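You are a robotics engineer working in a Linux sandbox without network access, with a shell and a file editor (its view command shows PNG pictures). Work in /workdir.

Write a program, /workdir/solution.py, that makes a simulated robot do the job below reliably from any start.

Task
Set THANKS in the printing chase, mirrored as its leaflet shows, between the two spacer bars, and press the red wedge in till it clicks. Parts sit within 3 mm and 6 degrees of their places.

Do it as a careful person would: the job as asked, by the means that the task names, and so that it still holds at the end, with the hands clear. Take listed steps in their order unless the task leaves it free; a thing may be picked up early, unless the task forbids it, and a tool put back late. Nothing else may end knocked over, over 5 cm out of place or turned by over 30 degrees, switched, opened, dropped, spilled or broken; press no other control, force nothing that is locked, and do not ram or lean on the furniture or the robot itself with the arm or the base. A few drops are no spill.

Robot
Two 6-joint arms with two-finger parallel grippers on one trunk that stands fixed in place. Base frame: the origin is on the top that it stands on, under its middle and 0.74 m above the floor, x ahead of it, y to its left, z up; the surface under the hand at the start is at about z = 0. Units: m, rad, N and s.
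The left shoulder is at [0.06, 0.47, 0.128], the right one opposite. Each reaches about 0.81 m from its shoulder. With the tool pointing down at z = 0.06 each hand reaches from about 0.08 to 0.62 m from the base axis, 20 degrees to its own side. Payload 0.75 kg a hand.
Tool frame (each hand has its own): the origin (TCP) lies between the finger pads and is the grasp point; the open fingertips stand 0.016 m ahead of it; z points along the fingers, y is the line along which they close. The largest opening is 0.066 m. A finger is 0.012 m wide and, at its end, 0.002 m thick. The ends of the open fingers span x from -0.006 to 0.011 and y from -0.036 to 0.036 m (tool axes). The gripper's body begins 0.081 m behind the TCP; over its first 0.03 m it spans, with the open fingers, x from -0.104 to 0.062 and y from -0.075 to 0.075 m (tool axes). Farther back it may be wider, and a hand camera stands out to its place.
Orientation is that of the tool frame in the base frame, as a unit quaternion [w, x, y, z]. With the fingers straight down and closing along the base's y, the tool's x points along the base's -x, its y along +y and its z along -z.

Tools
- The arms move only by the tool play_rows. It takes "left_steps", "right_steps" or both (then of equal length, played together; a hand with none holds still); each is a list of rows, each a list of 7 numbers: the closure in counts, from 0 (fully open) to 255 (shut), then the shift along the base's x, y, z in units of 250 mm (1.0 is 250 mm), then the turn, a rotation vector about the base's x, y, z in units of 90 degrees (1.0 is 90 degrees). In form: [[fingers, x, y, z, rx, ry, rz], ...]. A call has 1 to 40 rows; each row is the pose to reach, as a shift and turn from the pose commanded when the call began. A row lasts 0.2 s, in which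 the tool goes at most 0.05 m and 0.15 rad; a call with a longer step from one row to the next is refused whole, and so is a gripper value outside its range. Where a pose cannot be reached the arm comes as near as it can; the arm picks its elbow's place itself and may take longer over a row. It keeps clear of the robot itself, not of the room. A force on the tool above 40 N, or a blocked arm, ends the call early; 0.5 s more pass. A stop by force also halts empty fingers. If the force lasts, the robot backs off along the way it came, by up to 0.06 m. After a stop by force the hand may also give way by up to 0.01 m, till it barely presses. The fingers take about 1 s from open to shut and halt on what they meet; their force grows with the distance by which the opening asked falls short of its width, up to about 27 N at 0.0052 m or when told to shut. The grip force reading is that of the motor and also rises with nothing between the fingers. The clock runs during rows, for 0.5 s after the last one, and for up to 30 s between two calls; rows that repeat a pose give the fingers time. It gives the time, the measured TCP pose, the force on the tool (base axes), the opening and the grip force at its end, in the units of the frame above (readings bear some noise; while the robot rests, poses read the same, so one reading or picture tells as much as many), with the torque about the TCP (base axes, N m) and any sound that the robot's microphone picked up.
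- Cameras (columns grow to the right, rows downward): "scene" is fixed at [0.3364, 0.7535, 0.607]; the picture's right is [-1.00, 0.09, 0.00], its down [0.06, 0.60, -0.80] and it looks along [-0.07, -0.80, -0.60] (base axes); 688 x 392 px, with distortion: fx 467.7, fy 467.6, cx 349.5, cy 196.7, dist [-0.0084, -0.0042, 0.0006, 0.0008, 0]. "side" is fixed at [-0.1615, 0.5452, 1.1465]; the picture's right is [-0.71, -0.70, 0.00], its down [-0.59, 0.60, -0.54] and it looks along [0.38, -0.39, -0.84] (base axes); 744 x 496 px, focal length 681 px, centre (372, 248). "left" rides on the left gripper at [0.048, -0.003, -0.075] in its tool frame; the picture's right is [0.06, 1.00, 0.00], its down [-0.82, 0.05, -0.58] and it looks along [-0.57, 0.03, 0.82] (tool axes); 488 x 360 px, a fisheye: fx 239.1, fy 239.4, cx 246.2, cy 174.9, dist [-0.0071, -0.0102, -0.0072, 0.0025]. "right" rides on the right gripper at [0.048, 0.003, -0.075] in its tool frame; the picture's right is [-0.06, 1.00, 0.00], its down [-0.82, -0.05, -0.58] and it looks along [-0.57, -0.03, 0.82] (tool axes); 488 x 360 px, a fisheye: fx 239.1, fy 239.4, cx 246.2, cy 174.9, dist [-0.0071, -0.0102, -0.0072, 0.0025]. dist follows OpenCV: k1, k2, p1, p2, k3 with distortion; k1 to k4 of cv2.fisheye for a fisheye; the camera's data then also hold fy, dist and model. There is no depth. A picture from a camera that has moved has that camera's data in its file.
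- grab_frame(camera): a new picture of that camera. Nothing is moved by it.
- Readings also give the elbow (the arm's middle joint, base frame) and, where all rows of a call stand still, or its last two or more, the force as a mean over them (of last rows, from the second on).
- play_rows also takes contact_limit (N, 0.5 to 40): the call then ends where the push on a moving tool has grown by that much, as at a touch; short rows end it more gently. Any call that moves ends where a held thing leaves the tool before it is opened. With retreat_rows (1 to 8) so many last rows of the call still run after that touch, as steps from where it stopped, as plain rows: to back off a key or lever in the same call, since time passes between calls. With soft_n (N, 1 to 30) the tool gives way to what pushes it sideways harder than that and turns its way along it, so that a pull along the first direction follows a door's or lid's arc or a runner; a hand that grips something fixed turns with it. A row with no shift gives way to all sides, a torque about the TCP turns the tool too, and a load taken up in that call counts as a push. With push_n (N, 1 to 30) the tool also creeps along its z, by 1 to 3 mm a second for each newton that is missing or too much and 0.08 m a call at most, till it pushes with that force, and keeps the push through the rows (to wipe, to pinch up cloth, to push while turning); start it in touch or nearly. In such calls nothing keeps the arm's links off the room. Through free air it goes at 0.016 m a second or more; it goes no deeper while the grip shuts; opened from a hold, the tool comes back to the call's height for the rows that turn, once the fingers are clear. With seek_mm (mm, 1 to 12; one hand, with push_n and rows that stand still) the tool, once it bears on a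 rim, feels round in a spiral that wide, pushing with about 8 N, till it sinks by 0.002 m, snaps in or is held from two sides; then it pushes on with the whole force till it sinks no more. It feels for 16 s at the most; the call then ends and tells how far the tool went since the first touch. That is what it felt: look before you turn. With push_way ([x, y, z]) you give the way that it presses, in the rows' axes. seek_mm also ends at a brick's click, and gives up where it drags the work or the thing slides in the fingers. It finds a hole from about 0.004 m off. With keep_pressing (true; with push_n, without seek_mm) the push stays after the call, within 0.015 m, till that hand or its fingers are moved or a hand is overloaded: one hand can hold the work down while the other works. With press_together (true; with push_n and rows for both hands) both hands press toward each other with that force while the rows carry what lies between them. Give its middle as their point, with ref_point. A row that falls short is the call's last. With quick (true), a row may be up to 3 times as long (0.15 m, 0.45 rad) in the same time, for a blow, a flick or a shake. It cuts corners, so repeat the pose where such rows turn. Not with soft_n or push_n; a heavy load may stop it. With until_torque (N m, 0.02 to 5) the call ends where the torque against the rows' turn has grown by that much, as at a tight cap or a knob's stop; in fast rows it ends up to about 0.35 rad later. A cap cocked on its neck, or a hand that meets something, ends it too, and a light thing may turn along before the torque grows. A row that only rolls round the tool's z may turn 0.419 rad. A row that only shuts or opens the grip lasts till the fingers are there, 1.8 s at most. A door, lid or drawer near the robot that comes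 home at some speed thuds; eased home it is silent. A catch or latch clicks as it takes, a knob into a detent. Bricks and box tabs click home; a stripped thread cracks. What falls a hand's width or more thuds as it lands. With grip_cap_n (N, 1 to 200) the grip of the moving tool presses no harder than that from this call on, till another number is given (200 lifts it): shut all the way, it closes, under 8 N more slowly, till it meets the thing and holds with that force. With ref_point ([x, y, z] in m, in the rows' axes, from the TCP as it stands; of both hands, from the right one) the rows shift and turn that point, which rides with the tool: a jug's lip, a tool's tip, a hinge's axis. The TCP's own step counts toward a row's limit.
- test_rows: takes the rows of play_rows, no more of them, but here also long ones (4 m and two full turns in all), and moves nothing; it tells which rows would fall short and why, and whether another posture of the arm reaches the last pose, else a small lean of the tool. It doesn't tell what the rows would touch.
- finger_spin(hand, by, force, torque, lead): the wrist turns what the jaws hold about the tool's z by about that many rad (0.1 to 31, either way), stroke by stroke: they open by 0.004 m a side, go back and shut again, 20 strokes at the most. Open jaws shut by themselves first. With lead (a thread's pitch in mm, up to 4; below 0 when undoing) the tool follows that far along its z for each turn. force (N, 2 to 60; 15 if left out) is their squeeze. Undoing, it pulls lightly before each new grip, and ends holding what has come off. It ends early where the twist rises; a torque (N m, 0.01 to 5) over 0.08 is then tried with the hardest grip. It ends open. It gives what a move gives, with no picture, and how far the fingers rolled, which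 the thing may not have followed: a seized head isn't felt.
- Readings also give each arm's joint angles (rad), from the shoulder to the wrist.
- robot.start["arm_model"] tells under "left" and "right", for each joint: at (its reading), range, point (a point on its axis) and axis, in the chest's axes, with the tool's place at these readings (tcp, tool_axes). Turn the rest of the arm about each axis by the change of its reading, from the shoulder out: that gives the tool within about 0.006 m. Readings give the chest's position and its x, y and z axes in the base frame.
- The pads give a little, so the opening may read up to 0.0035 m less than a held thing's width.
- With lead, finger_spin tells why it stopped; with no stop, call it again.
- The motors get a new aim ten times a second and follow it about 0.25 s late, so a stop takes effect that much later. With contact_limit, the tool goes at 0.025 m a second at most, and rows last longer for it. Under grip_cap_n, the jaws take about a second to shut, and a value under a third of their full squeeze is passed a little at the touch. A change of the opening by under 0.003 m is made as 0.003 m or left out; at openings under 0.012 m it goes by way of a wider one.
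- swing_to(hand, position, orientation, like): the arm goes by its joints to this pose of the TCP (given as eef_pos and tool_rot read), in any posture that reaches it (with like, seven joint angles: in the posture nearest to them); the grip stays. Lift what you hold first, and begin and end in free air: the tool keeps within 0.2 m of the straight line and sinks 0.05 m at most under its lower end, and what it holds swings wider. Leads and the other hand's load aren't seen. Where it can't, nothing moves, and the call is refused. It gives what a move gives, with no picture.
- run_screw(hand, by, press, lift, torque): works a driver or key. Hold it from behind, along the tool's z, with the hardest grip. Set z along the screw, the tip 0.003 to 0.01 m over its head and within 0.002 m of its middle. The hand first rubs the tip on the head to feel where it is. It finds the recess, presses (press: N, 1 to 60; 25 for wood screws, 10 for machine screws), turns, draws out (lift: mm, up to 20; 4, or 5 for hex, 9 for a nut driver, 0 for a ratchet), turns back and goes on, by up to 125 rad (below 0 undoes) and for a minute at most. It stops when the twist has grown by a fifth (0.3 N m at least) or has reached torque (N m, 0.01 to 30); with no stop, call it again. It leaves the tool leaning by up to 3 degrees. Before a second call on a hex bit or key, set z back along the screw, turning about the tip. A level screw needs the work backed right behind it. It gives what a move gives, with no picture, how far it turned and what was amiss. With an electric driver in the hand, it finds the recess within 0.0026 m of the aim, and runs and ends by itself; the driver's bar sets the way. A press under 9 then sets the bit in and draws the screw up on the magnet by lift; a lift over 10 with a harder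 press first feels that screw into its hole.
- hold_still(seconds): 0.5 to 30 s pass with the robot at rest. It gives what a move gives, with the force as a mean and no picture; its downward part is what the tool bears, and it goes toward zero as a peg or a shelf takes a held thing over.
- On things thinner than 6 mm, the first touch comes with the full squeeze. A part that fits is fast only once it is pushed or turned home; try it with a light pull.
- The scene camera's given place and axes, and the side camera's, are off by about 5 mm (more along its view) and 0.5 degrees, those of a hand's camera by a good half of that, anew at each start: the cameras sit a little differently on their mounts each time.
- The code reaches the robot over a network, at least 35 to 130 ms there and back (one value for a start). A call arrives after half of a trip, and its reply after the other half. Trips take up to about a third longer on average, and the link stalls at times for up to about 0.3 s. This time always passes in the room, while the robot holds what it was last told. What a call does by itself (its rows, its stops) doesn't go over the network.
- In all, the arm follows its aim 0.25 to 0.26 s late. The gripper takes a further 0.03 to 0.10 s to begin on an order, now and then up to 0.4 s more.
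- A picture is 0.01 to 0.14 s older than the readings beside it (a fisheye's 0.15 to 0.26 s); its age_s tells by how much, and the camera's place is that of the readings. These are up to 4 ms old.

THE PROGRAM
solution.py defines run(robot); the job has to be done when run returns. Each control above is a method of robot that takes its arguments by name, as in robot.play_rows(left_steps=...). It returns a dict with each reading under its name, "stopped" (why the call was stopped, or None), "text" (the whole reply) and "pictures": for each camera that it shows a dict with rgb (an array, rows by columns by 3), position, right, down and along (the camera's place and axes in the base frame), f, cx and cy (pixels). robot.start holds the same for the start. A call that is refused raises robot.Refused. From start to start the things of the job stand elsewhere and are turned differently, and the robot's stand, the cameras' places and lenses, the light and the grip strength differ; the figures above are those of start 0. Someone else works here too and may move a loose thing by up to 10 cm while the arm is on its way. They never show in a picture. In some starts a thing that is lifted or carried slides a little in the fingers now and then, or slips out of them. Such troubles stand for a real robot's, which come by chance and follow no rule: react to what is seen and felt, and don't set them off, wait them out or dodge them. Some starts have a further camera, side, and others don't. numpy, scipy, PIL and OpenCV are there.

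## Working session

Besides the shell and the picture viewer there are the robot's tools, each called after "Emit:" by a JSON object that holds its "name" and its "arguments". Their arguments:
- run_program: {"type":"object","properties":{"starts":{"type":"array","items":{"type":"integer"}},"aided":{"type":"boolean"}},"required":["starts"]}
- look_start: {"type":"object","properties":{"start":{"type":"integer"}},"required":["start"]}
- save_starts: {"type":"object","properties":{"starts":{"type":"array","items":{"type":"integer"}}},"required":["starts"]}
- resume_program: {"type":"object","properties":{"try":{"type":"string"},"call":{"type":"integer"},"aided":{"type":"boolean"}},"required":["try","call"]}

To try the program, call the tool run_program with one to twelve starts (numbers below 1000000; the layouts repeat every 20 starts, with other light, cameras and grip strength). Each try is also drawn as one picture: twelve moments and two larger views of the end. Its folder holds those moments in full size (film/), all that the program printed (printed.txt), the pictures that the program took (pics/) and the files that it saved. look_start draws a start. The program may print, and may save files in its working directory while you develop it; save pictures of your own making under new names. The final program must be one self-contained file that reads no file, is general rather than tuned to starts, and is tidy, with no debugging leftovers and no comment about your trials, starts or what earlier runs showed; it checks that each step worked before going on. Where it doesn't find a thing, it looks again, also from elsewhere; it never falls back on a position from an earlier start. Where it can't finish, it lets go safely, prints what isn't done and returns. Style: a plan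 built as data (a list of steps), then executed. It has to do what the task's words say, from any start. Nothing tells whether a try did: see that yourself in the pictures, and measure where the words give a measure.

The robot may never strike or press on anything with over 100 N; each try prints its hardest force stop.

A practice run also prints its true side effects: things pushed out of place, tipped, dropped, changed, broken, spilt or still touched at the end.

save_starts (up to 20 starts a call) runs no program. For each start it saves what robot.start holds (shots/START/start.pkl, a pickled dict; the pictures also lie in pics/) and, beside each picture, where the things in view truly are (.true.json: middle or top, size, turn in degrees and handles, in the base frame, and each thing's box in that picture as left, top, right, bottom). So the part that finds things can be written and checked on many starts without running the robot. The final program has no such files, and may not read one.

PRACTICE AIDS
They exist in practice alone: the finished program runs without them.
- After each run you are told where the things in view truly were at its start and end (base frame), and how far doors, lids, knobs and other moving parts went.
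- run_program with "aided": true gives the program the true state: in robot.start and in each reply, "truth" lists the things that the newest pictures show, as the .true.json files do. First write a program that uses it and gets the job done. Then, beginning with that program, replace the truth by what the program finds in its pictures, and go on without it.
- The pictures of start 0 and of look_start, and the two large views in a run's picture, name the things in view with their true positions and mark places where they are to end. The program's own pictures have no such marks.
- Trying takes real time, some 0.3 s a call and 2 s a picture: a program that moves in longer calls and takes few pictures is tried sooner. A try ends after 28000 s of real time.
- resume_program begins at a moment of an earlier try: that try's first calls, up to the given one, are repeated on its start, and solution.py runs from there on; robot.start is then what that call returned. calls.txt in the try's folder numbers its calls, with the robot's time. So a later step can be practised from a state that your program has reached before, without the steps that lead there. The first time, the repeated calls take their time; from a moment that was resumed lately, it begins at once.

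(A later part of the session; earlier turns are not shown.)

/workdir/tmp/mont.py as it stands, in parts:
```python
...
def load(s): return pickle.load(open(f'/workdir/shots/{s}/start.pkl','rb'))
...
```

```bash
cd /workdir; ls runs/003_start0 runs/003_start0/pics; cat runs/003_start0/calls.txt | cut -c1-150 | head -8; cat > tmp/v1.py <<'E'
import pickle,cv2,numpy as np
log=pickle.load(open('runs/003_start0/log.pkl','rb'))
for n,r in log[:1]:
    print(r['taken'], r['truth'][:2] if isinstance(r['truth'],list) else r['truth'])
ims=[list(r['pictures'].values())[0]['rgb'][::-1,::-1,::-1] for n,r in log[:6]]
ims=[cv2.resize(i,None,fx=1.4,fy=1.4,interpolation=cv2.INTER_CUBIC) for i in ims]
cv2.imwrite('tmp/a.png',np.vstack([np.hstack(ims[:3]),np.hstack(ims[3:])]))
ims=[list(r['pictures'].values())[0]['rgb'][:,:,::-1] for n,r in log[6:14]]
ims=[cv2.resize(i,None,fx=1.4,fy=1.4,interpolation=cv2.INTER_CUBIC) for i in ims]
ims.append(ims[0]*0)
cv2.imwrite('tmp/b.png',np.vstack([np.hstack(ims[:3]),np.hstack(ims[3:6]),np.hstack(ims[6:])]))
E
python3 tmp/v1.py; grep -E "left_eef_pos|left_tool_rot|left_force" runs/003_start0/printed.txt | paste - - -
```

```text
runs/003_start0:
calls.txt
film
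film.png
log.pkl
pics
printed.txt
solution.py

runs/003_start0/pics:
000_left.json
000_left.png
000_right.json
000_right.png
000_scene.json
000_scene.png
000_side.json
000_side.png
003_left.json
003_left.png
006_left.json
006_left.png
008_left.json
008_left.png
010_left.json
010_left.png
012_left.json
012_left.png
015_left.json
015_left.png
017_left.json
017_left.png
020_left.json
020_left.png
022_left.json
022_left.png
024_left.json
024_left.png
027_left.json
027_left.png
029_left.json
029_left.png
033_right.json
033_right.png
035_right.json
035_right.png
036_scene.json
036_scene.png
1 2.1 s play_rows
2 4.5 s play_rows
3 4.5 s grab_frame
4 6.3 s play_rows
5 6.3 s grab_frame
6 8.1 s play_rows
7 8.1 s grab_frame
8 9.5 s play_rows
 [{'name': 'letter s block', 'centre': [0.347, 0.294, 0.016], 'size': [0.024, 0.04, 0.023], 'yaw': 79.0, 'tilt': 0, 'foot_top_z': [0.004, 0.027]}, {'name': 'letter k block', 'centre': [0.279, 0.327, 0.016], 'size': [0.032, 0.04, 0.023], 'yaw': 161.0, 'tilt': 0, 'foot_top_z': [0.004, 0.027]}]
left_eef_pos: [0.3194, 0.1519, 0.2537]	left_tool_rot: [-0.006, 0.003, 1.0, 0.008]	left_force: [1.0, -1.2, 1.3]
['stopped', 'text', 'time_s', 'left_eef_pos', 'left_tool_rot', 'left_force', 'left_mean force', 'left_torque', 'left_width', 'left_finger_force', 'left_joint angles', 'left_elbow', 'right_eef_pos', 'right_tool_rot', 'right_force', 'right_mean force', 'right_torque', 'right_width', 'right_finger_force', 'right_joint angles', 'right_elbow', "right joints allow a turn about the tool's z of", 'chest position', 'chest axes', 'truth', 'pictures'] []	left_eef_pos: [0.3297, 0.221, 0.2484]	left_tool_rot: [0.38, 0.009, 0.925, 0.003]
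left_force: [3.0, -5.1, 2.5]	['stopped', 'text', 'time_s', 'left_eef_pos', 'left_tool_rot', 'left_force', 'left_mean force', 'left_torque', 'left_width', 'left_finger_force', 'left_joint angles', 'left_elbow', 'right_eef_pos', 'right_tool_rot', 'right_force', 'right_mean force', 'right_torque', 'right_width', 'right_finger_force', 'right_joint angles', 'right_elbow', "left joints allow a turn about the tool's z of", 'chest position', 'chest axes', 'truth', 'pictures'] []	left_eef_pos: [0.3289, 0.1246, 0.2482]
left_tool_rot: [0.38, 0.011, 0.925, 0.004]	left_force: [-1.4, 7.2, -1.7]	['stopped', 'text', 'time_s', 'left_eef_pos', 'left_tool_rot', 'left_force', 'left_mean force', 'left_torque', 'left_width', 'left_finger_force', 'left_joint angles', 'left_elbow', 'right_eef_pos', 'right_tool_rot', 'right_force', 'right_mean force', 'right_torque', 'right_width', 'right_finger_force', 'right_joint angles', 'right_elbow', "left joints allow a turn about the tool's z of", 'chest position', 'chest axes', 'truth', 'pictures'] []
left_eef_pos: [0.3279, 0.021, 0.2462]	left_tool_rot: [0.383, 0.005, 0.924, 0.002]	left_force: [-2.7, 9.5, -3.9]
['stopped', 'text', 'time_s', 'left_eef_pos', 'left_tool_rot', 'left_force', 'left_mean force', 'left_torque', 'left_width', 'left_finger_force', 'left_joint angles', 'left_elbow', 'right_eef_pos', 'right_tool_rot', 'right_force', 'right_mean force', 'right_torque', 'right_width', 'right_finger_force', 'right_joint angles', 'right_elbow', "left joints allow a turn about the tool's z of", 'chest position', 'chest axes', 'truth', 'pictures'] []	left_eef_pos: [0.3762, 0.0213, 0.2157]	left_tool_rot: [0.301, 0.004, 0.953, 0.001]
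left_force: [-4.5, 11.4, -4.0]	['stopped', 'text', 'time_s', 'left_eef_pos', 'left_tool_rot', 'left_force', 'left_mean force', 'left_torque', 'left_width', 'left_finger_force', 'left_joint angles', 'left_elbow', 'right_eef_pos', 'right_tool_rot', 'right_force', 'right_mean force', 'right_torque', 'right_width', 'right_finger_force', 'right_joint angles', 'right_elbow', "left joints allow a turn about the tool's z of", 'chest position', 'chest axes', 'truth', 'pictures'] []	left_eef_pos: [0.377, 0.1171, 0.2135]
left_tool_rot: [0.299, 0.005, 0.954, 0.003]	left_force: [3.9, -8.2, 1.9]	['stopped', 'text', 'time_s', 'left_eef_pos', 'left_tool_rot', 'left_force', 'left_mean force', 'left_torque', 'left_width', 'left_finger_force', 'left_joint angles', 'left_elbow', 'right_eef_pos', 'right_tool_rot', 'right_force', 'right_mean force', 'right_torque', 'right_width', 'right_finger_force', 'right_joint angles', 'right_elbow', "left joints allow a turn about the tool's z of", 'chest position', 'chest axes', 'truth', 'pictures'] []
left_eef_pos: [0.3777, 0.2198, 0.2179]	left_tool_rot: [0.299, 0.004, 0.954, 0.0]	left_force: [3.8, -5.5, 1.0]
['stopped', 'text', 'time_s', 'left_eef_pos', 'left_tool_rot', 'left_force', 'left_mean force', 'left_torque', 'left_width', 'left_finger_force', 'left_joint angles', 'left_elbow', 'right_eef_pos', 'right_tool_rot', 'right_force', 'right_mean force', 'right_torque', 'right_width', 'right_finger_force', 'right_joint angles', 'right_elbow', "left joints allow a turn about the tool's z of", 'chest position', 'chest axes', 'truth', 'pictures'] []	left_eef_pos: [0.3369, 0.0132, 0.1546]	left_tool_rot: [0.0, 0.002, 1.0, 0.004]
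left_force: [-6.7, 13.0, -3.5]	['stopped', 'text', 'time_s', 'left_eef_pos', 'left_tool_rot', 'left_force', 'left_mean force', 'left_torque', 'left_width', 'left_finger_force', 'left_joint angles', 'left_elbow', 'right_eef_pos', 'right_tool_rot', 'right_force', 'right_mean force', 'right_torque', 'right_width', 'right_finger_force', 'right_joint angles', 'right_elbow', "left joints allow a turn about the tool's z of", 'chest position', 'chest axes', 'truth', 'pictures'] []	left_eef_pos: [0.3386, 0.0109, 0.0996]
left_tool_rot: [0.002, 0.002, 1.0, 0.0]	left_force: [2.1, -2.8, 2.2]	['stopped', 'text', 'time_s', 'left_eef_pos', 'left_tool_rot', 'left_force', 'left_mean force', 'left_torque', 'left_width', 'left_finger_force', 'left_joint angles', 'left_elbow', 'right_eef_pos', 'right_tool_rot', 'right_force', 'right_mean force', 'right_torque', 'right_width', 'right_finger_force', 'right_joint angles', 'right_elbow', "left joints allow a turn about the tool's z of", 'chest position', 'chest axes', 'truth', 'pictures'] []
left_eef_pos: [0.3382, 0.0113, 0.0965]	left_tool_rot: [0.002, 0.002, 1.0, 0.001]	left_force: [3.7, -5.6, 1.6]
['stopped', 'text', 'time_s', 'left_eef_pos', 'left_tool_rot', 'left_force', 'left_mean force', 'left_torque', 'left_width', 'left_finger_force', 'left_joint angles', 'left_elbow', 'right_eef_pos', 'right_tool_rot', 'right_force', 'right_mean force', 'right_torque', 'right_width', 'right_finger_force', 'right_joint angles', 'right_elbow', "left joints allow a turn about the tool's z of", 'chest position', 'chest axes', 'truth', 'pictures'] []	left_eef_pos: [0.3664, 0.0125, 0.111]	left_tool_rot: [-0.122, -0.002, 0.993, 0.001]
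left_force: [-5.1, 4.5, -0.1]	['stopped', 'text', 'time_s', 'left_eef_pos', 'left_tool_rot', 'left_force', 'left_torque', 'left_width', 'left_finger_force', 'left_joint angles', 'left_elbow', 'left hand out of reach, approached as far as the arm can', 'right_eef_pos', 'right_tool_rot', 'right_force', 'right_torque', 'right_width', 'right_finger_force', 'right_joint angles', 'right_elbow', "left joints allow a turn about the tool's z of", 'chest position', 'chest axes', 'truth', 'pictures'] []	left_eef_pos: [0.327, 0.2579, 0.1548]
left_tool_rot: [0.049, 0.004, 0.999, -0.001]	left_force: [4.6, -4.6, 1.8]	['stopped', 'text', 'time_s', 'left_eef_pos', 'left_tool_rot', 'left_force', 'left_mean force', 'left_torque', 'left_width', 'left_finger_force', 'left_joint angles', 'left_elbow', 'right_eef_pos', 'right_tool_rot', 'right_force', 'right_mean force', 'right_torque', 'right_width', 'right_finger_force', 'right_joint angles', 'right_elbow', "left joints allow a turn about the tool's z of", 'chest position', 'chest axes', 'truth', 'pictures'] []
left_eef_pos: [0.3638, 0.261, 0.1551]	left_tool_rot: [-0.124, -0.001, 0.992, -0.003]	left_force: [-6.6, 3.6, -1.9]
['stopped', 'text', 'time_s', 'left_eef_pos', 'left_tool_rot', 'left_force', 'left_mean force', 'left_torque', 'left_width', 'left_finger_force', 'left_joint angles', 'left_elbow', 'right_eef_pos', 'right_tool_rot', 'right_force', 'right_mean force', 'right_torque', 'right_width', 'right_finger_force', 'right_joint angles', 'right_elbow', "left joints allow a turn about the tool's z of", 'chest position', 'chest axes', 'truth', 'pictures'] []	left_eef_pos: [0.2889, 0.2999, 0.2467]	left_tool_rot: [0.05, 0.001, 0.999, -0.003]
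left_force: [5.5, -3.0, 3.0]	['stopped', 'text', 'time_s', 'left_eef_pos', 'left_tool_rot', 'left_force', 'left_mean force', 'left_torque', 'left_width', 'left_finger_force', 'left_joint angles', 'left_elbow', 'right_eef_pos', 'right_tool_rot', 'right_force', 'right_mean force', 'right_torque', 'right_width', 'right_finger_force', 'right_joint angles', 'right_elbow', "left joints allow a turn about the tool's z of", 'chest position', 'chest axes', 'truth', 'pictures'] []	left_eef_pos: [0.2884, 0.3002, 0.2465]
left_tool_rot: [0.05, 0.001, 0.999, -0.003]	left_force: [5.6, -2.3, 3.4]	['stopped', 'text', 'time_s', 'left_eef_pos', 'left_tool_rot', 'left_force', 'left_mean force', 'left_torque', 'left_width', 'left_finger_force', 'left_joint angles', 'left_elbow', 'right_eef_pos', 'right_tool_rot', 'right_force', 'right_mean force', 'right_torque', 'right_width', 'right_finger_force', 'right_joint angles', 'right_elbow', "right joints allow a turn about the tool's z of", 'chest position', 'chest axes', 'truth', 'pictures'] []
left_eef_pos: [0.2881, 0.3004, 0.2463]	left_tool_rot: [0.05, 0.001, 0.999, -0.003]	left_force: [3.7, -2.4, 1.9]
['stopped', 'text', 'time_s', 'left_eef_pos', 'left_tool_rot', 'left_force', 'left_mean force', 'left_torque', 'left_width', 'left_finger_force', 'left_joint angles', 'left_elbow', 'right_eef_pos', 'right_tool_rot', 'right_force', 'right_mean force', 'right_torque', 'right_width', 'right_finger_force', 'right_joint angles', 'right_elbow', "right joints allow a turn about the tool's z of", 'chest position', 'chest axes', 'truth', 'pictures'] []		
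```

View /workdir/tmp/a.png

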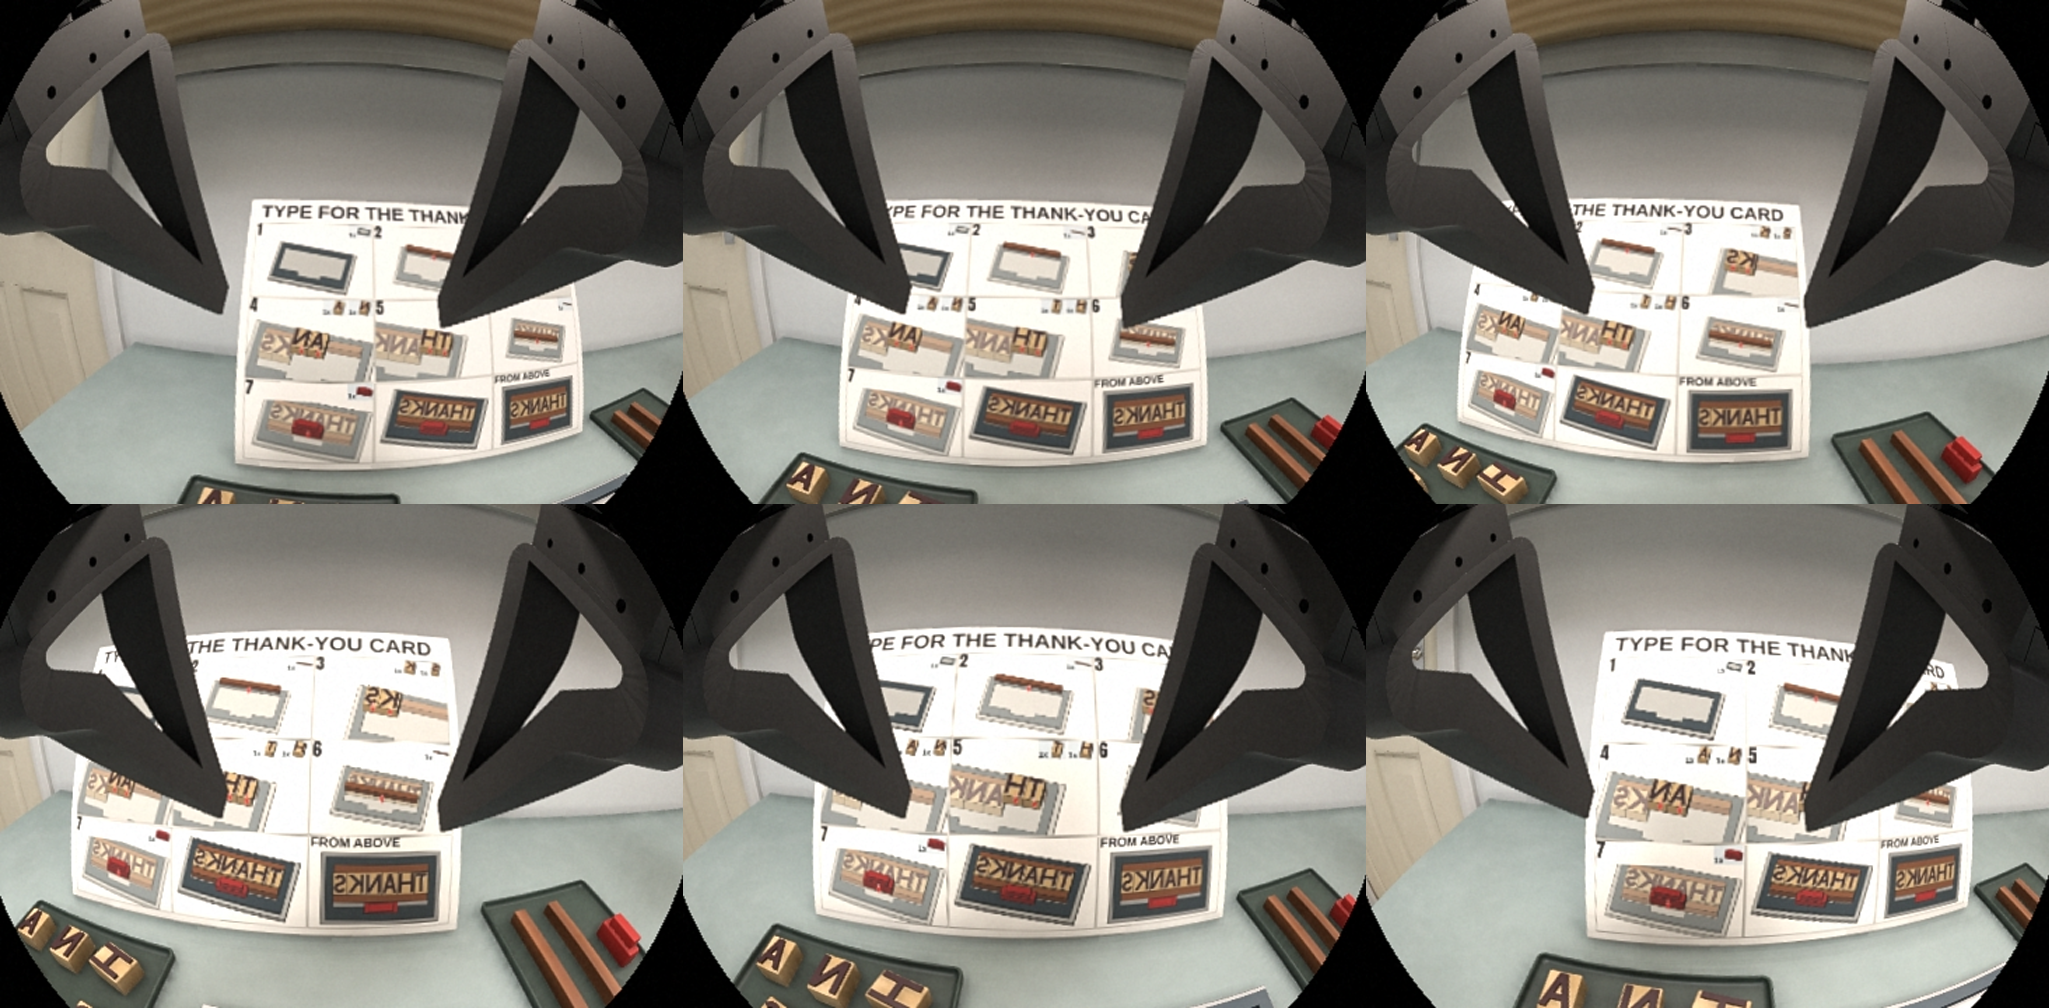

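View /workdir/tmp/b.png

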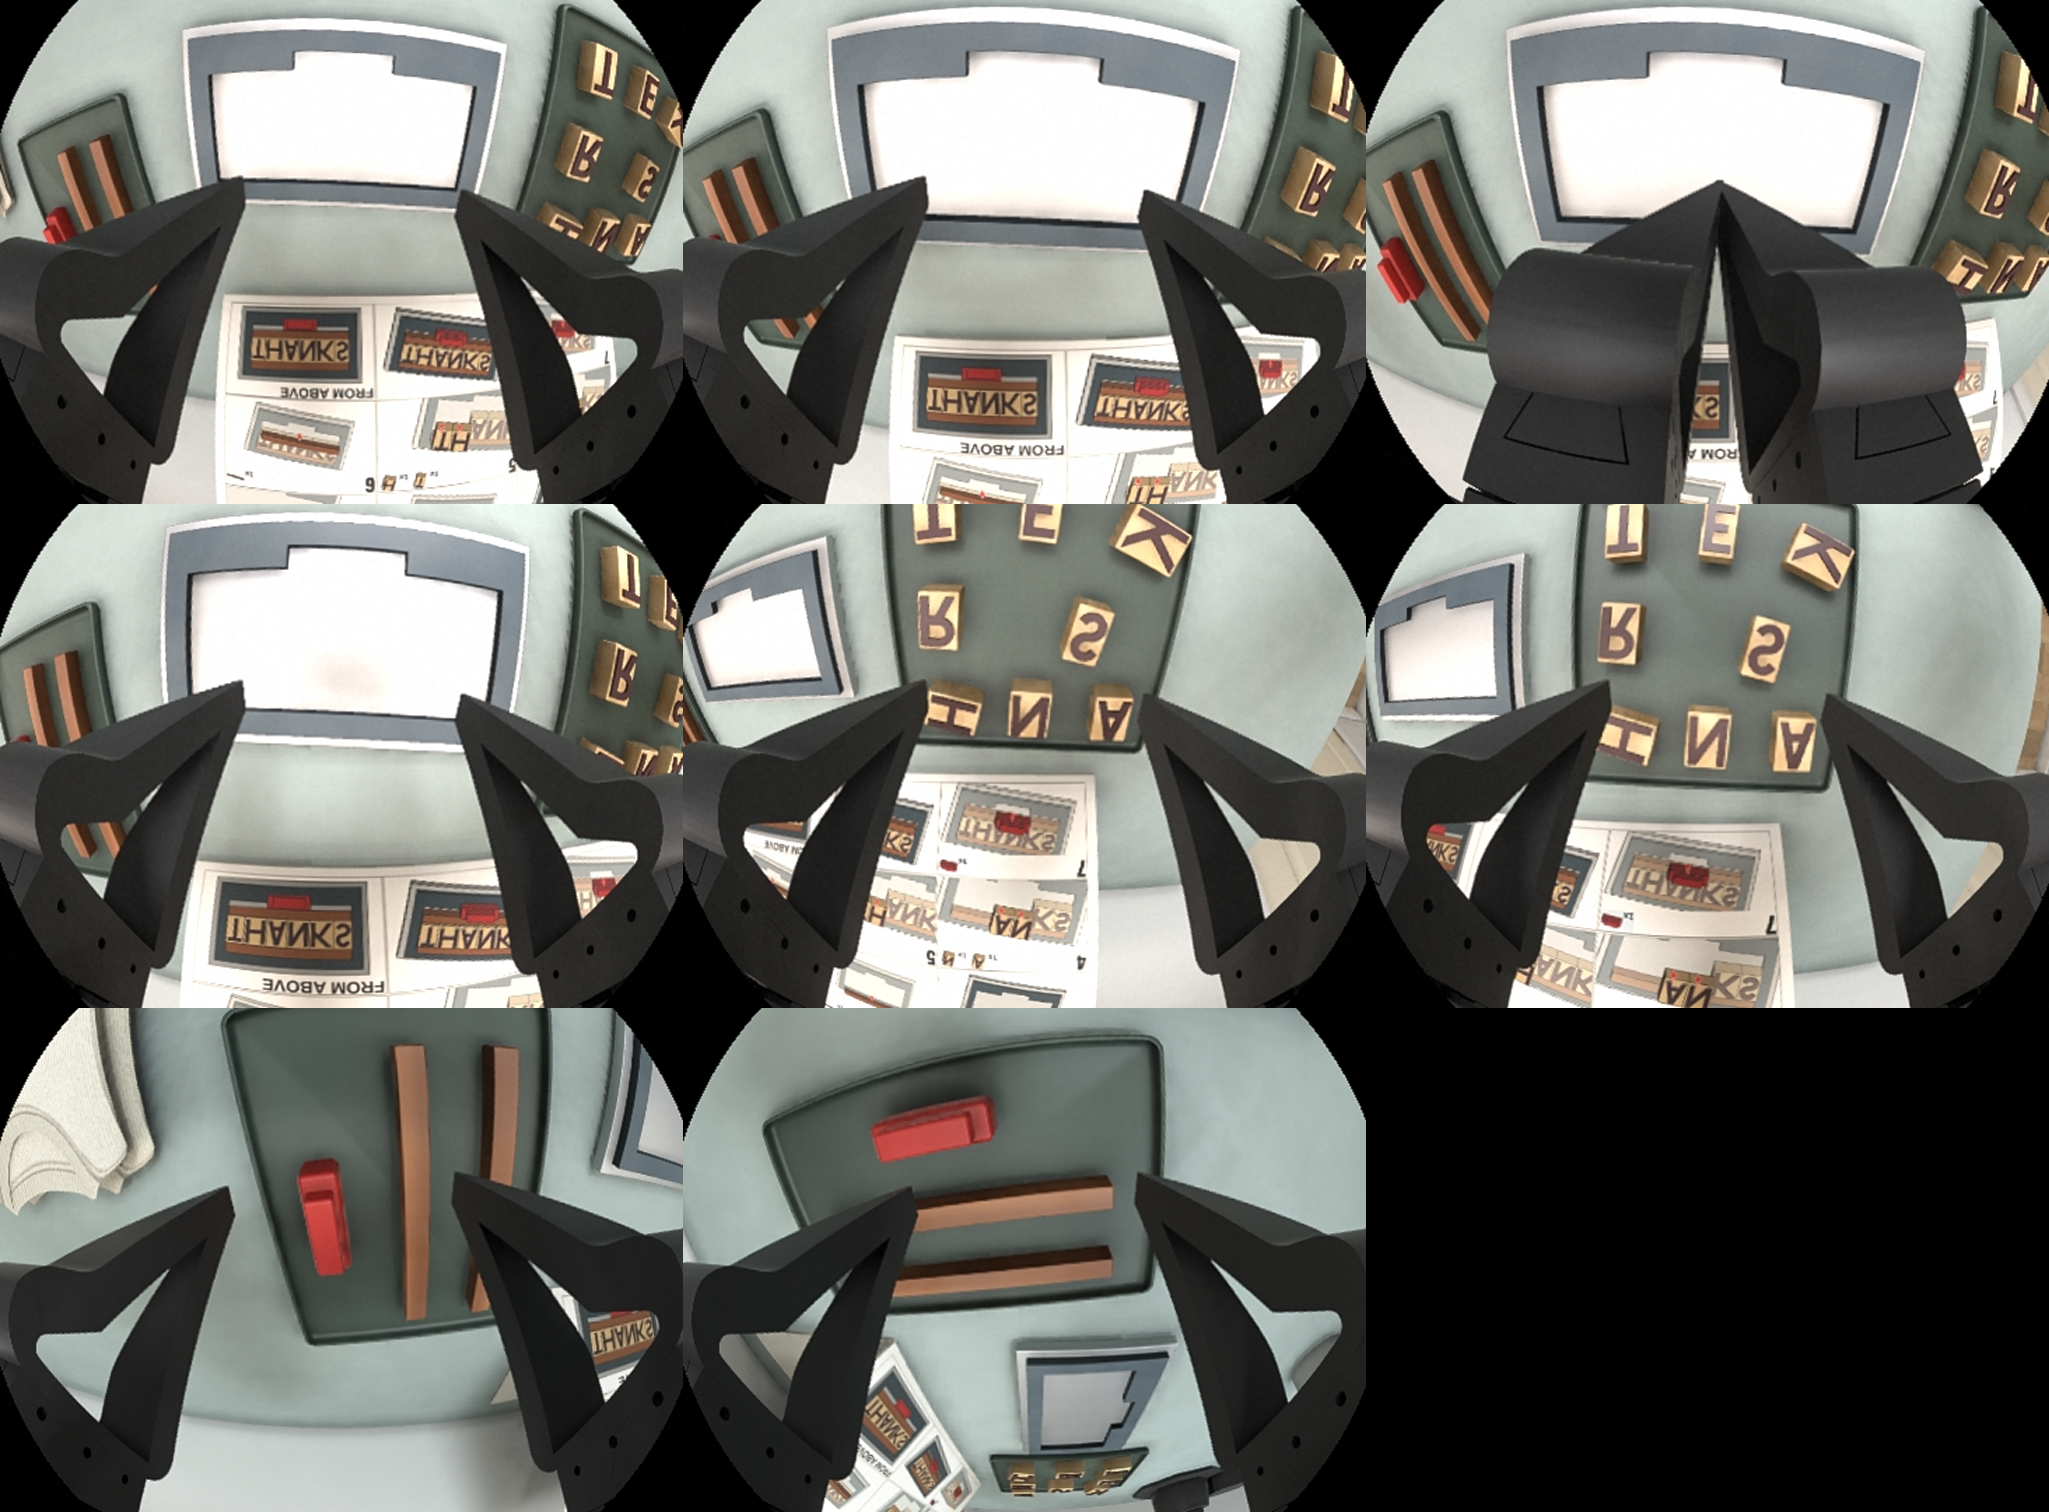

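```bash
cd /workdir; mkdir -p dev; cat > dev/explib.py <<'E'
import numpy as np, pickle
from scipy.spatial.transform import Rotation as Rot
np.set_printoptions(precision=4,suppress=True,linewidth=160)
def q2R(q): return Rot.from_quat([q[1],q[2],q[3],q[0]]).as_matrix()
R0=np.diag([-1.,1,-1])
Rx=lambda d: Rot.from_euler('x',d,degrees=True).as_matrix()
Ry=lambda d: Rot.from_euler('y',d,degrees=True).as_matrix()
Rz=lambda d: Rot.from_euler('z',d,degrees=True).as_matrix()
class X:
    def __init__(s,robot):
        s.robot=robot; st=robot.start; s.last=st
        s.cmd={h:(np.array(st[h+'_eef_pos']),q2R(st[h+'_tool_rot'])) for h in ('left','right')}
        s.g={'left':0,'right':0}; s.log=[]
    def move(s,h,p=None,R=None,g=None,hold=2,step=0.03,quiet=False,**kw):
        p0,Rc=s.cmd[h]; p=p0 if p is None else np.array(p,float); R=Rc if R is None else R
        if g is not None: s.g[h]=g
        rv=Rot.from_matrix(R@Rc.T).as_rotvec()
        n=int(max(np.linalg.norm(p-p0)/step,np.linalg.norm(rv)/0.12))+1
        rows=[[s.g[h],*((p-p0)*(i+1)/n/0.25),*(rv*(i+1)/n/(np.pi/2))] for i in range(n)]
        rows+= [rows[-1]]*hold
        r=s.robot.play_rows(**{h+'_steps':[[float(x) for x in w] for w in rows]},**kw)
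        s.cmd[h]=(p,R); s.last=r
        extra=[k for k in r if not (k.startswith(('left_','right_','chest')) or 'allow a turn' in k or k in('stopped','text','time_s','truth','pictures'))]
        if not quiet: print(h,'cmd',p,'err mm',(np.array(r[h+'_eef_pos'])-p)*1000,'rot',np.degrees(Rot.from_matrix(q2R(r[h+'_tool_rot'])@R.T).as_rotvec()).round(1),'F',r.get(h+'_mean force',r[h+'_force']),'w',r[h+'_width'],r[h+'_finger_force'],r['stopped'],[(k,r[k]) for k in extra])
        return r
    def shot(s,c,name):
        r=s.robot.grab_frame(camera=c)
        s.log.append(dict(name=name,cam=c,pic=r['pictures'][c],truth=r.get('truth'),read={k:v for k,v in s.last.items() if k not in('pictures','text','truth')},cmd=dict(s.cmd)))
        return r
    def save(s): pickle.dump(s.log,open('log.pkl','wb'))
E
cat > dev/e2.py <<'E'
def run(robot):
    x=X(robot)
    cy=[t for t in robot.start['truth'] if 'chase' in t['name']][0]['centre'][1]
    for h,o,sg in (('left','right',1),('right','left',-1)):
        x.move(o,[0.25,-sg*0.33,0.22],R0)
        y0=max(cy,0.02) if sg>0 else min(cy,-0.02)
        for p,yaw in [((0.34,0,0.14),0),((0.34,0.0,0.08),0),((0.34,0.0,0.05),0),((0.32,0.05,0.06),0),((0.30,0.1,0.15),0),
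                      ((0.33,0.04,0.12),45),((0.33,0.02,0.12),90),((0.34,0.0,0.06),90),((0.34,0.05,0.06),90),((0.34,0.12,0.1),90),((0.33,0.02,0.12),0),
                      ((0.33,0.04,0.12),-45),((0.33,0.02,0.12),-90),((0.34,0.0,0.06),-90),((0.34,0.05,0.06),-90),((0.34,0.16,0.1),-90),((0.34,0.25,0.1),-90),
                      ((0.27,0.25,0.1),-90),((0.3,0.04,0.1),-135),((0.3,0.02,0.1),-180),((0.3,0.02,0.1),-90),((0.2,0.0,0.1),0),((0.2,0.1,0.06),0)]:
            x.move(h,[p[0],y0+sg*p[1],p[2]],Rz(sg*yaw)@R0); x.shot(h,'cal')
        x.move(h,[0.34,y0,0.07],Rz(90)@R0); x.shot(h,'small')
        for d in [(0,1,0),(0,1,0),(0,1,0),(0,1,0),(0,1,0),(0,-1,0),(0,-1,0),(0,-2,0),(0,-2,0),(0,-2,0),(2,0,0),(2,0,0),(2,0,0),(-2,0,0),(-2,0,0),(-2,0,0),(0,0,-2),(0,0,-2),(0,0,-5),(0,0,2),(0,0,2),(0,0,5)]:
            x.move(h,x.cmd[h][0]+np.array(d)*1e-3); x.shot(h,'small')
        for g in (40,80,120,160,200,255):
            x.move(h,g=g); x.shot(h,'fing')
        x.move(h,[0.3,y0+sg*0.05,0.15],R0,g=0)
    x.save()
E
cat dev/explib.py dev/e2.py > solution.py
```

```text
(no output)
```

Emit:
{"name": "run_program", "arguments": {"starts": [10,5], "aided": true}}

```text
start 10: the program ran to its end; ended at 189 s after 212 calls; force stops 0; side effects: none; picture: runs/004_start10/film.png
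truly, at the start (base frame, m): letter s block middle [0.336, 0.276, 0.016], turned -91.0 degrees; letter k block middle [0.265, 0.275, 0.016], turned -86.0 degrees; letter n block middle [0.407, 0.216, 0.016], turned -91.0 degrees; letter a block middle [0.407, 0.277, 0.016], turned -87.0 degrees; letter h block middle [0.336, 0.215, 0.016], turned -86.0 degrees; letter t block middle [0.266, 0.153, 0.016], turned -87.0 degrees; spacer bar middle [0.356, -0.232, 0.012], turned -3.0 degrees; spacer bar middle [0.354, -0.278, 0.012], turned -3.0 degrees; locking wedge middle [0.351, -0.326, 0.021], turned -3.0 degrees; letter r block middle [0.337, 0.154, 0.016], turned -93.0 degrees; printing chase middle [0.34, -0.04, 0.01], turned -90.0 degrees; letter e block middle [0.265, 0.214, 0.016], turned -93.0 degrees; type tray middle [0.336, 0.215, 0.006], turned -89.0 degrees; spacer tray middle [0.353, -0.28, 0.006], turned -93.0 degrees; type leaflet middle [0.594, 0.026, 0.133], turned -87.0 degrees; truffle tray middle [0.607, -0.156, 0.566], turned -90.0 degrees
truly, at the end (base frame, m): letter s block middle [0.336, 0.276, 0.016], turned -91.0 degrees; letter k block middle [0.265, 0.275, 0.016], turned -86.0 degrees; letter n block middle [0.407, 0.216, 0.016], turned -91.0 degrees; letter a block middle [0.407, 0.277, 0.016], turned -87.0 degrees; letter h block middle [0.336, 0.215, 0.016], turned -86.0 degrees; letter t block middle [0.266, 0.153, 0.016], turned -87.0 degrees; spacer bar middle [0.356, -0.232, 0.012], turned -3.0 degrees; spacer bar middle [0.354, -0.278, 0.012], turned -3.0 degrees; locking wedge middle [0.351, -0.326, 0.021], turned -3.0 degrees; printing chase middle [0.34, -0.04, 0.01], turned -90.0 degrees; spacer tray middle [0.353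, -0.28, 0.006], turned -93.0 degrees; letter e block middle [0.265, 0.214, 0.016], turned -93.0 degrees; type tray middle [0.336, 0.215, 0.006], turned -89.0 degrees; letter r block middle [0.337, 0.154, 0.016], turned -93.0 degrees; type leaflet middle [0.594, 0.026, 0.133], turned -87.0 degrees; folded cream t-shirt middle [0.305, -0.505, 0.031], turned -89.0 degrees
07 ] err mm [-3.7 -1.4 -6.1] rot [-0.9  2.2  0. ] F [4.68, 8.0, -0.07] w 0.066 0.0 None []
right cmd [ 0.34  -0.043  0.07 ] err mm [-4.6 -1.5 -9.1] rot [-1.1  2.4  0.1] F [5.74, 10.25, -0.8] w 0.066 0.0 None []
right cmd [ 0.342 -0.043  0.07 ] err mm [-4.7 -3.2 -8.9] rot [-1.3  2.4  0.1] F [0.63, 1.51, -2.3] w 0.066 0.1 None []
right cmd [ 0.344 -0.043  0.07 ] err mm [-4.9 -3.3 -7.8] rot [-1.1  2.3  0.1] F [-1.36, -1.16, -2.24] w 0.066 0.1 None []
right cmd [ 0.346 -0.043  0.07 ] err mm [-5.4 -3.3 -5.7] rot [-1.   2.3  0.1] F [-2.79, -2.87, -2.57] w 0.066 0.1 None []
right cmd [ 0.344 -0.043  0.07 ] err mm [-3.3 -3.1 -5.5] rot [-1.1  2.2  0.1] F [2.15, 3.59, -0.77] w 0.066 0.0 None []
right cmd [ 0.342 -0.043  0.07 ] err mm [-1.4 -3.5 -6.9] rot [-1.   2.3  0.1] F [5.47, 7.85, -0.41] w 0.066 0.2 None []
right cmd [ 0.34  -0.043  0.07 ] err mm [-0.2 -4.7 -8.1] rot [-1.1  2.3  0.1] F [6.24, 8.72, -0.89] w 0.066 0.1 None []
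right cmd [ 0.34  -0.043  0.068] err mm [-0.2 -4.6 -7.5] rot [-1.   2.3  0.1] F [5.88, 8.05, -0.48] w 0.066 0.0 None []
right cmd [ 0.34  -0.043  0.066] err mm [-0.3 -4.3 -6.1] rot [-0.9  2.2  0.1] F [5.45, 7.55, -0.19] w 0.066 0.1 None []
right cmd [ 0.34  -0.043  0.061] err mm [-0.4 -4.1 -4.2] rot [-0.7  2.   0.1] F [4.54, 5.99, 0.17] w 0.066 0.1 None []
right cmd [ 0.34  -0.043  0.063] err mm [-0.8 -4.5 -6.1] rot [-0.8  2.1  0. ] F [2.55, 2.52, -1.5] w 0.066 0.1 None []
right cmd [ 0.34  -0.043  0.065] err mm [-1.7 -5.7 -8.1] rot [-1.2  2.3  0. ] F [-0.05, -1.54, -2.18] w 0.066 0.0 None []
right cmd [ 0.34  -0.043  0.07 ] err mm [ -2.1  -6.4 -10.7] rot [-1.5  2.6  0. ] F [-0.12, -0.67, -3.36] w 0.066 0.1 None []
right cmd [ 0.34  -0.043  0.07 ] err mm [-2.2 -6.3 -9.6] rot [-1.5  2.6  0.2] F [-0.07, -0.67, -3.01] w 0.0559 0.1 None []
right cmd [ 0.34  -0.043  0.07 ] err mm [-2.1 -6.  -9.2] rot [-1.5  2.6  0.2] F [0.09, -0.84, -2.56] w 0.0451 0.0 None []
right cmd [ 0.34  -0.043  0.07 ] err mm [-2.  -5.5 -8.7] rot [-1.4  2.5  0.2] F [0.01, -1.03, -2.47] w 0.035 0.1 None []
right cmd [ 0.34  -0.043  0.07 ] err mm [-1.9 -5.2 -8.4] rot [-1.4  2.5  0.2] F [2.38, 2.99, -1.94] w 0.025 0.1 None []
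right cmd [ 0.34  -0.043  0.07 ] err mm [-1.6 -4.6 -8.3] rot [-1.1  2.3  0.2] F [3.67, 4.3, -1.01] w 0.0139 0.0 None []
right cmd [ 0.34  -0.043  0.07 ] err mm [-1.9 -5.1 -8. ] rot [-1.2  2.3  0.2] F [1.42, 0.87, -1.94] w 0.0 21.2 None []
right cmd [ 0.3  -0.09  0.15] err mm [ 1.5 -0.7 -4.3] rot [-0.2  0.2  0.2] F [5.75, 7.41, 0.41] w 0.066 0.0 None []

start 5: the program ran to its end; ended at 206 s after 212 calls; force stops 0; side effects: none; picture: runs/004_start5/film.png
truly, at the start (base frame, m): letter s block middle [0.326, 0.309, 0.016], turned -86.0 degrees; letter k block middle [0.255, 0.302, 0.016], turned -81.0 degrees; letter n block middle [0.403, 0.257, 0.016], turned -86.0 degrees; letter a block middle [0.396, 0.317, 0.016], turned -82.0 degrees; letter h block middle [0.333, 0.249, 0.016], turned -81.0 degrees; letter t block middle [0.209, 0.073, 0.012], turned 179.0 degrees; spacer bar middle [0.363, -0.19, 0.012], turned 2.0 degrees; spacer bar middle [0.365, -0.236, 0.012], turned 2.0 degrees; locking wedge middle [0.367, -0.284, 0.021], turned 2.0 degrees; printing chase middle [0.34, 0.01, 0.01], turned -90.0 degrees; spacer tray middle [0.365, -0.238, 0.006], turned -88.0 degrees; letter e block middle [0.262, 0.241, 0.016], turned -88.0 degrees; letter r block middle [0.339, 0.188, 0.016], turned -88.0 degrees; type tray middle [0.333, 0.249, 0.006], turned -84.0 degrees; type leaflet middle [0.605, -0.032, 0.133], turned -88.0 degrees; folded cream t-shirt middle [0.305, -0.455, 0.031], turned -89.0 degrees
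truly, at the end (base frame, m): letter s block middle [0.326, 0.309, 0.016], turned -86.0 degrees; letter k block middle [0.255, 0.302, 0.016], turned -81.0 degrees; letter n block middle [0.403, 0.257, 0.016], turned -86.0 degrees; letter a block middle [0.396, 0.317, 0.016], turned -82.0 degrees; letter h block middle [0.333, 0.249, 0.016], turned -81.0 degrees; letter t block middle [0.209, 0.073, 0.012], turned 179.0 degrees; spacer bar middle [0.363, -0.19, 0.012], turned 2.0 degrees; spacer bar middle [0.365, -0.236, 0.012], turned 2.0 degrees; locking wedge middle [0.367, -0.284, 0.021], turned 2.0 degrees; printing chase middle [0.34, 0.01, 0.01], turned -90.0 degrees; letter e block middle [0.262, 0.241, 0.016], turned -88.0 degrees; spacer tray middle [0.365, -0.238, 0.006], turned -88.0 degrees; type tray middle [0.333, 0.249, 0.006], turned -84.0 degrees; letter r block middle [0.339, 0.188, 0.016], turned -88.0 degrees; type leaflet middle [0.605, -0.032, 0.133], turned -88.0 degrees; folded cream t-shirt middle [0.305, -0.455, 0.031], turned -89.0 degrees
err mm [-3.4 -0.6 -6.6] rot [-0.8  2.1  0. ] F [4.72, 8.8, 0.26] w 0.066 0.1 None []
right cmd [ 0.34  -0.023  0.07 ] err mm [ -3.8  -1.2 -10.8] rot [-1.1  2.3  0. ] F [6.15, 10.94, -0.57] w 0.066 0.0 None []
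right cmd [ 0.342 -0.023  0.07 ] err mm [ -4.6  -2.1 -10.5] rot [-1.2  2.3  0. ] F [0.8, 2.35, -1.88] w 0.066 0.1 None []
right cmd [ 0.344 -0.023  0.07 ] err mm [-5.2 -3.3 -9.4] rot [-1.2  2.3  0. ] F [-2.24, -3.01, -2.84] w 0.066 0.0 None []
right cmd [ 0.346 -0.023  0.07 ] err mm [-4.9 -2.5 -6.6] rot [-1.1  2.2  0. ] F [-3.56, -4.68, -2.75] w 0.066 0.1 None []
right cmd [ 0.344 -0.023  0.07 ] err mm [-2.5 -2.  -6.5] rot [-0.8  2.1  0.1] F [1.24, 2.09, -0.68] w 0.066 0.1 None []
right cmd [ 0.342 -0.023  0.07 ] err mm [-0.6 -2.2 -6.9] rot [-0.8  2.1  0.1] F [5.54, 8.62, 0.61] w 0.066 0.0 None []
right cmd [ 0.34  -0.023  0.07 ] err mm [  0.2  -3.7 -10.1] rot [-1.   2.3  0.1] F [6.37, 9.72, -0.71] w 0.066 0.0 None []
right cmd [ 0.34  -0.023  0.068] err mm [ 0.3 -3.4 -8.2] rot [-0.9  2.2  0.1] F [6.43, 9.39, 0.17] w 0.066 0.1 None []
right cmd [ 0.34  -0.023  0.066] err mm [ 0.  -3.9 -8.6] rot [-0.9  2.2  0.1] F [6.09, 8.88, -0.08] w 0.066 0.1 None []
right cmd [ 0.34  -0.023  0.061] err mm [ 0.3 -3.4 -5.2] rot [-0.7  2.   0. ] F [5.24, 7.57, 0.53] w 0.066 0.2 None []
right cmd [ 0.34  -0.023  0.063] err mm [-0.1 -4.  -7.3] rot [-0.8  2.1  0.2] F [1.83, 2.44, -1.15] w 0.066 0.0 None []
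right cmd [ 0.34  -0.023  0.065] err mm [-0.3 -4.2 -9.1] rot [-0.9  2.   0.2] F [2.78, 3.75, -1.66] w 0.066 0.1 None []
right cmd [ 0.34  -0.023  0.07 ] err mm [ -1.7  -5.8 -12.9] rot [-1.4  2.5  0.1] F [-0.4, -0.54, -3.14] w 0.066 0.1 None []
right cmd [ 0.34  -0.023  0.07 ] err mm [ -1.5  -5.1 -10.5] rot [-1.5  2.6  0.1] F [-1.69, -2.43, -2.85] w 0.056 0.1 None []
right cmd [ 0.34  -0.023  0.07 ] err mm [ -1.   -5.4 -10.1] rot [-1.5  2.4  0.2] F [1.17, 1.3, -1.7] w 0.045 0.0 None []
right cmd [ 0.34  -0.023  0.07 ] err mm [-1.3 -5.1 -9.8] rot [-1.3  2.4  0.1] F [1.24, 1.62, -1.38] w 0.035 0.2 None []
right cmd [ 0.34  -0.023  0.07 ] err mm [-1.5 -4.8 -9.4] rot [-1.2  2.5  0.1] F [1.29, 1.67, -1.67] w 0.025 0.1 None []
right cmd [ 0.34  -0.023  0.07 ] err mm [-0.7 -4.8 -9.2] rot [-1.2  2.2  0.2] F [1.72, 2.24, -1.47] w 0.014 0.1 None []
right cmd [ 0.34  -0.023  0.07 ] err mm [-0.4 -3.4 -9. ] rot [-0.8  2.1  0. ] F [4.5, 6.52, -0.45] w 0.0 25.0 None []
right cmd [ 0.3  -0.07  0.15] err mm [ 1.9 -1.6 -7.1] rot [-0.9  0.3  0.2] F [4.51, 6.7, -0.09] w 0.0656 0.0 None []
```

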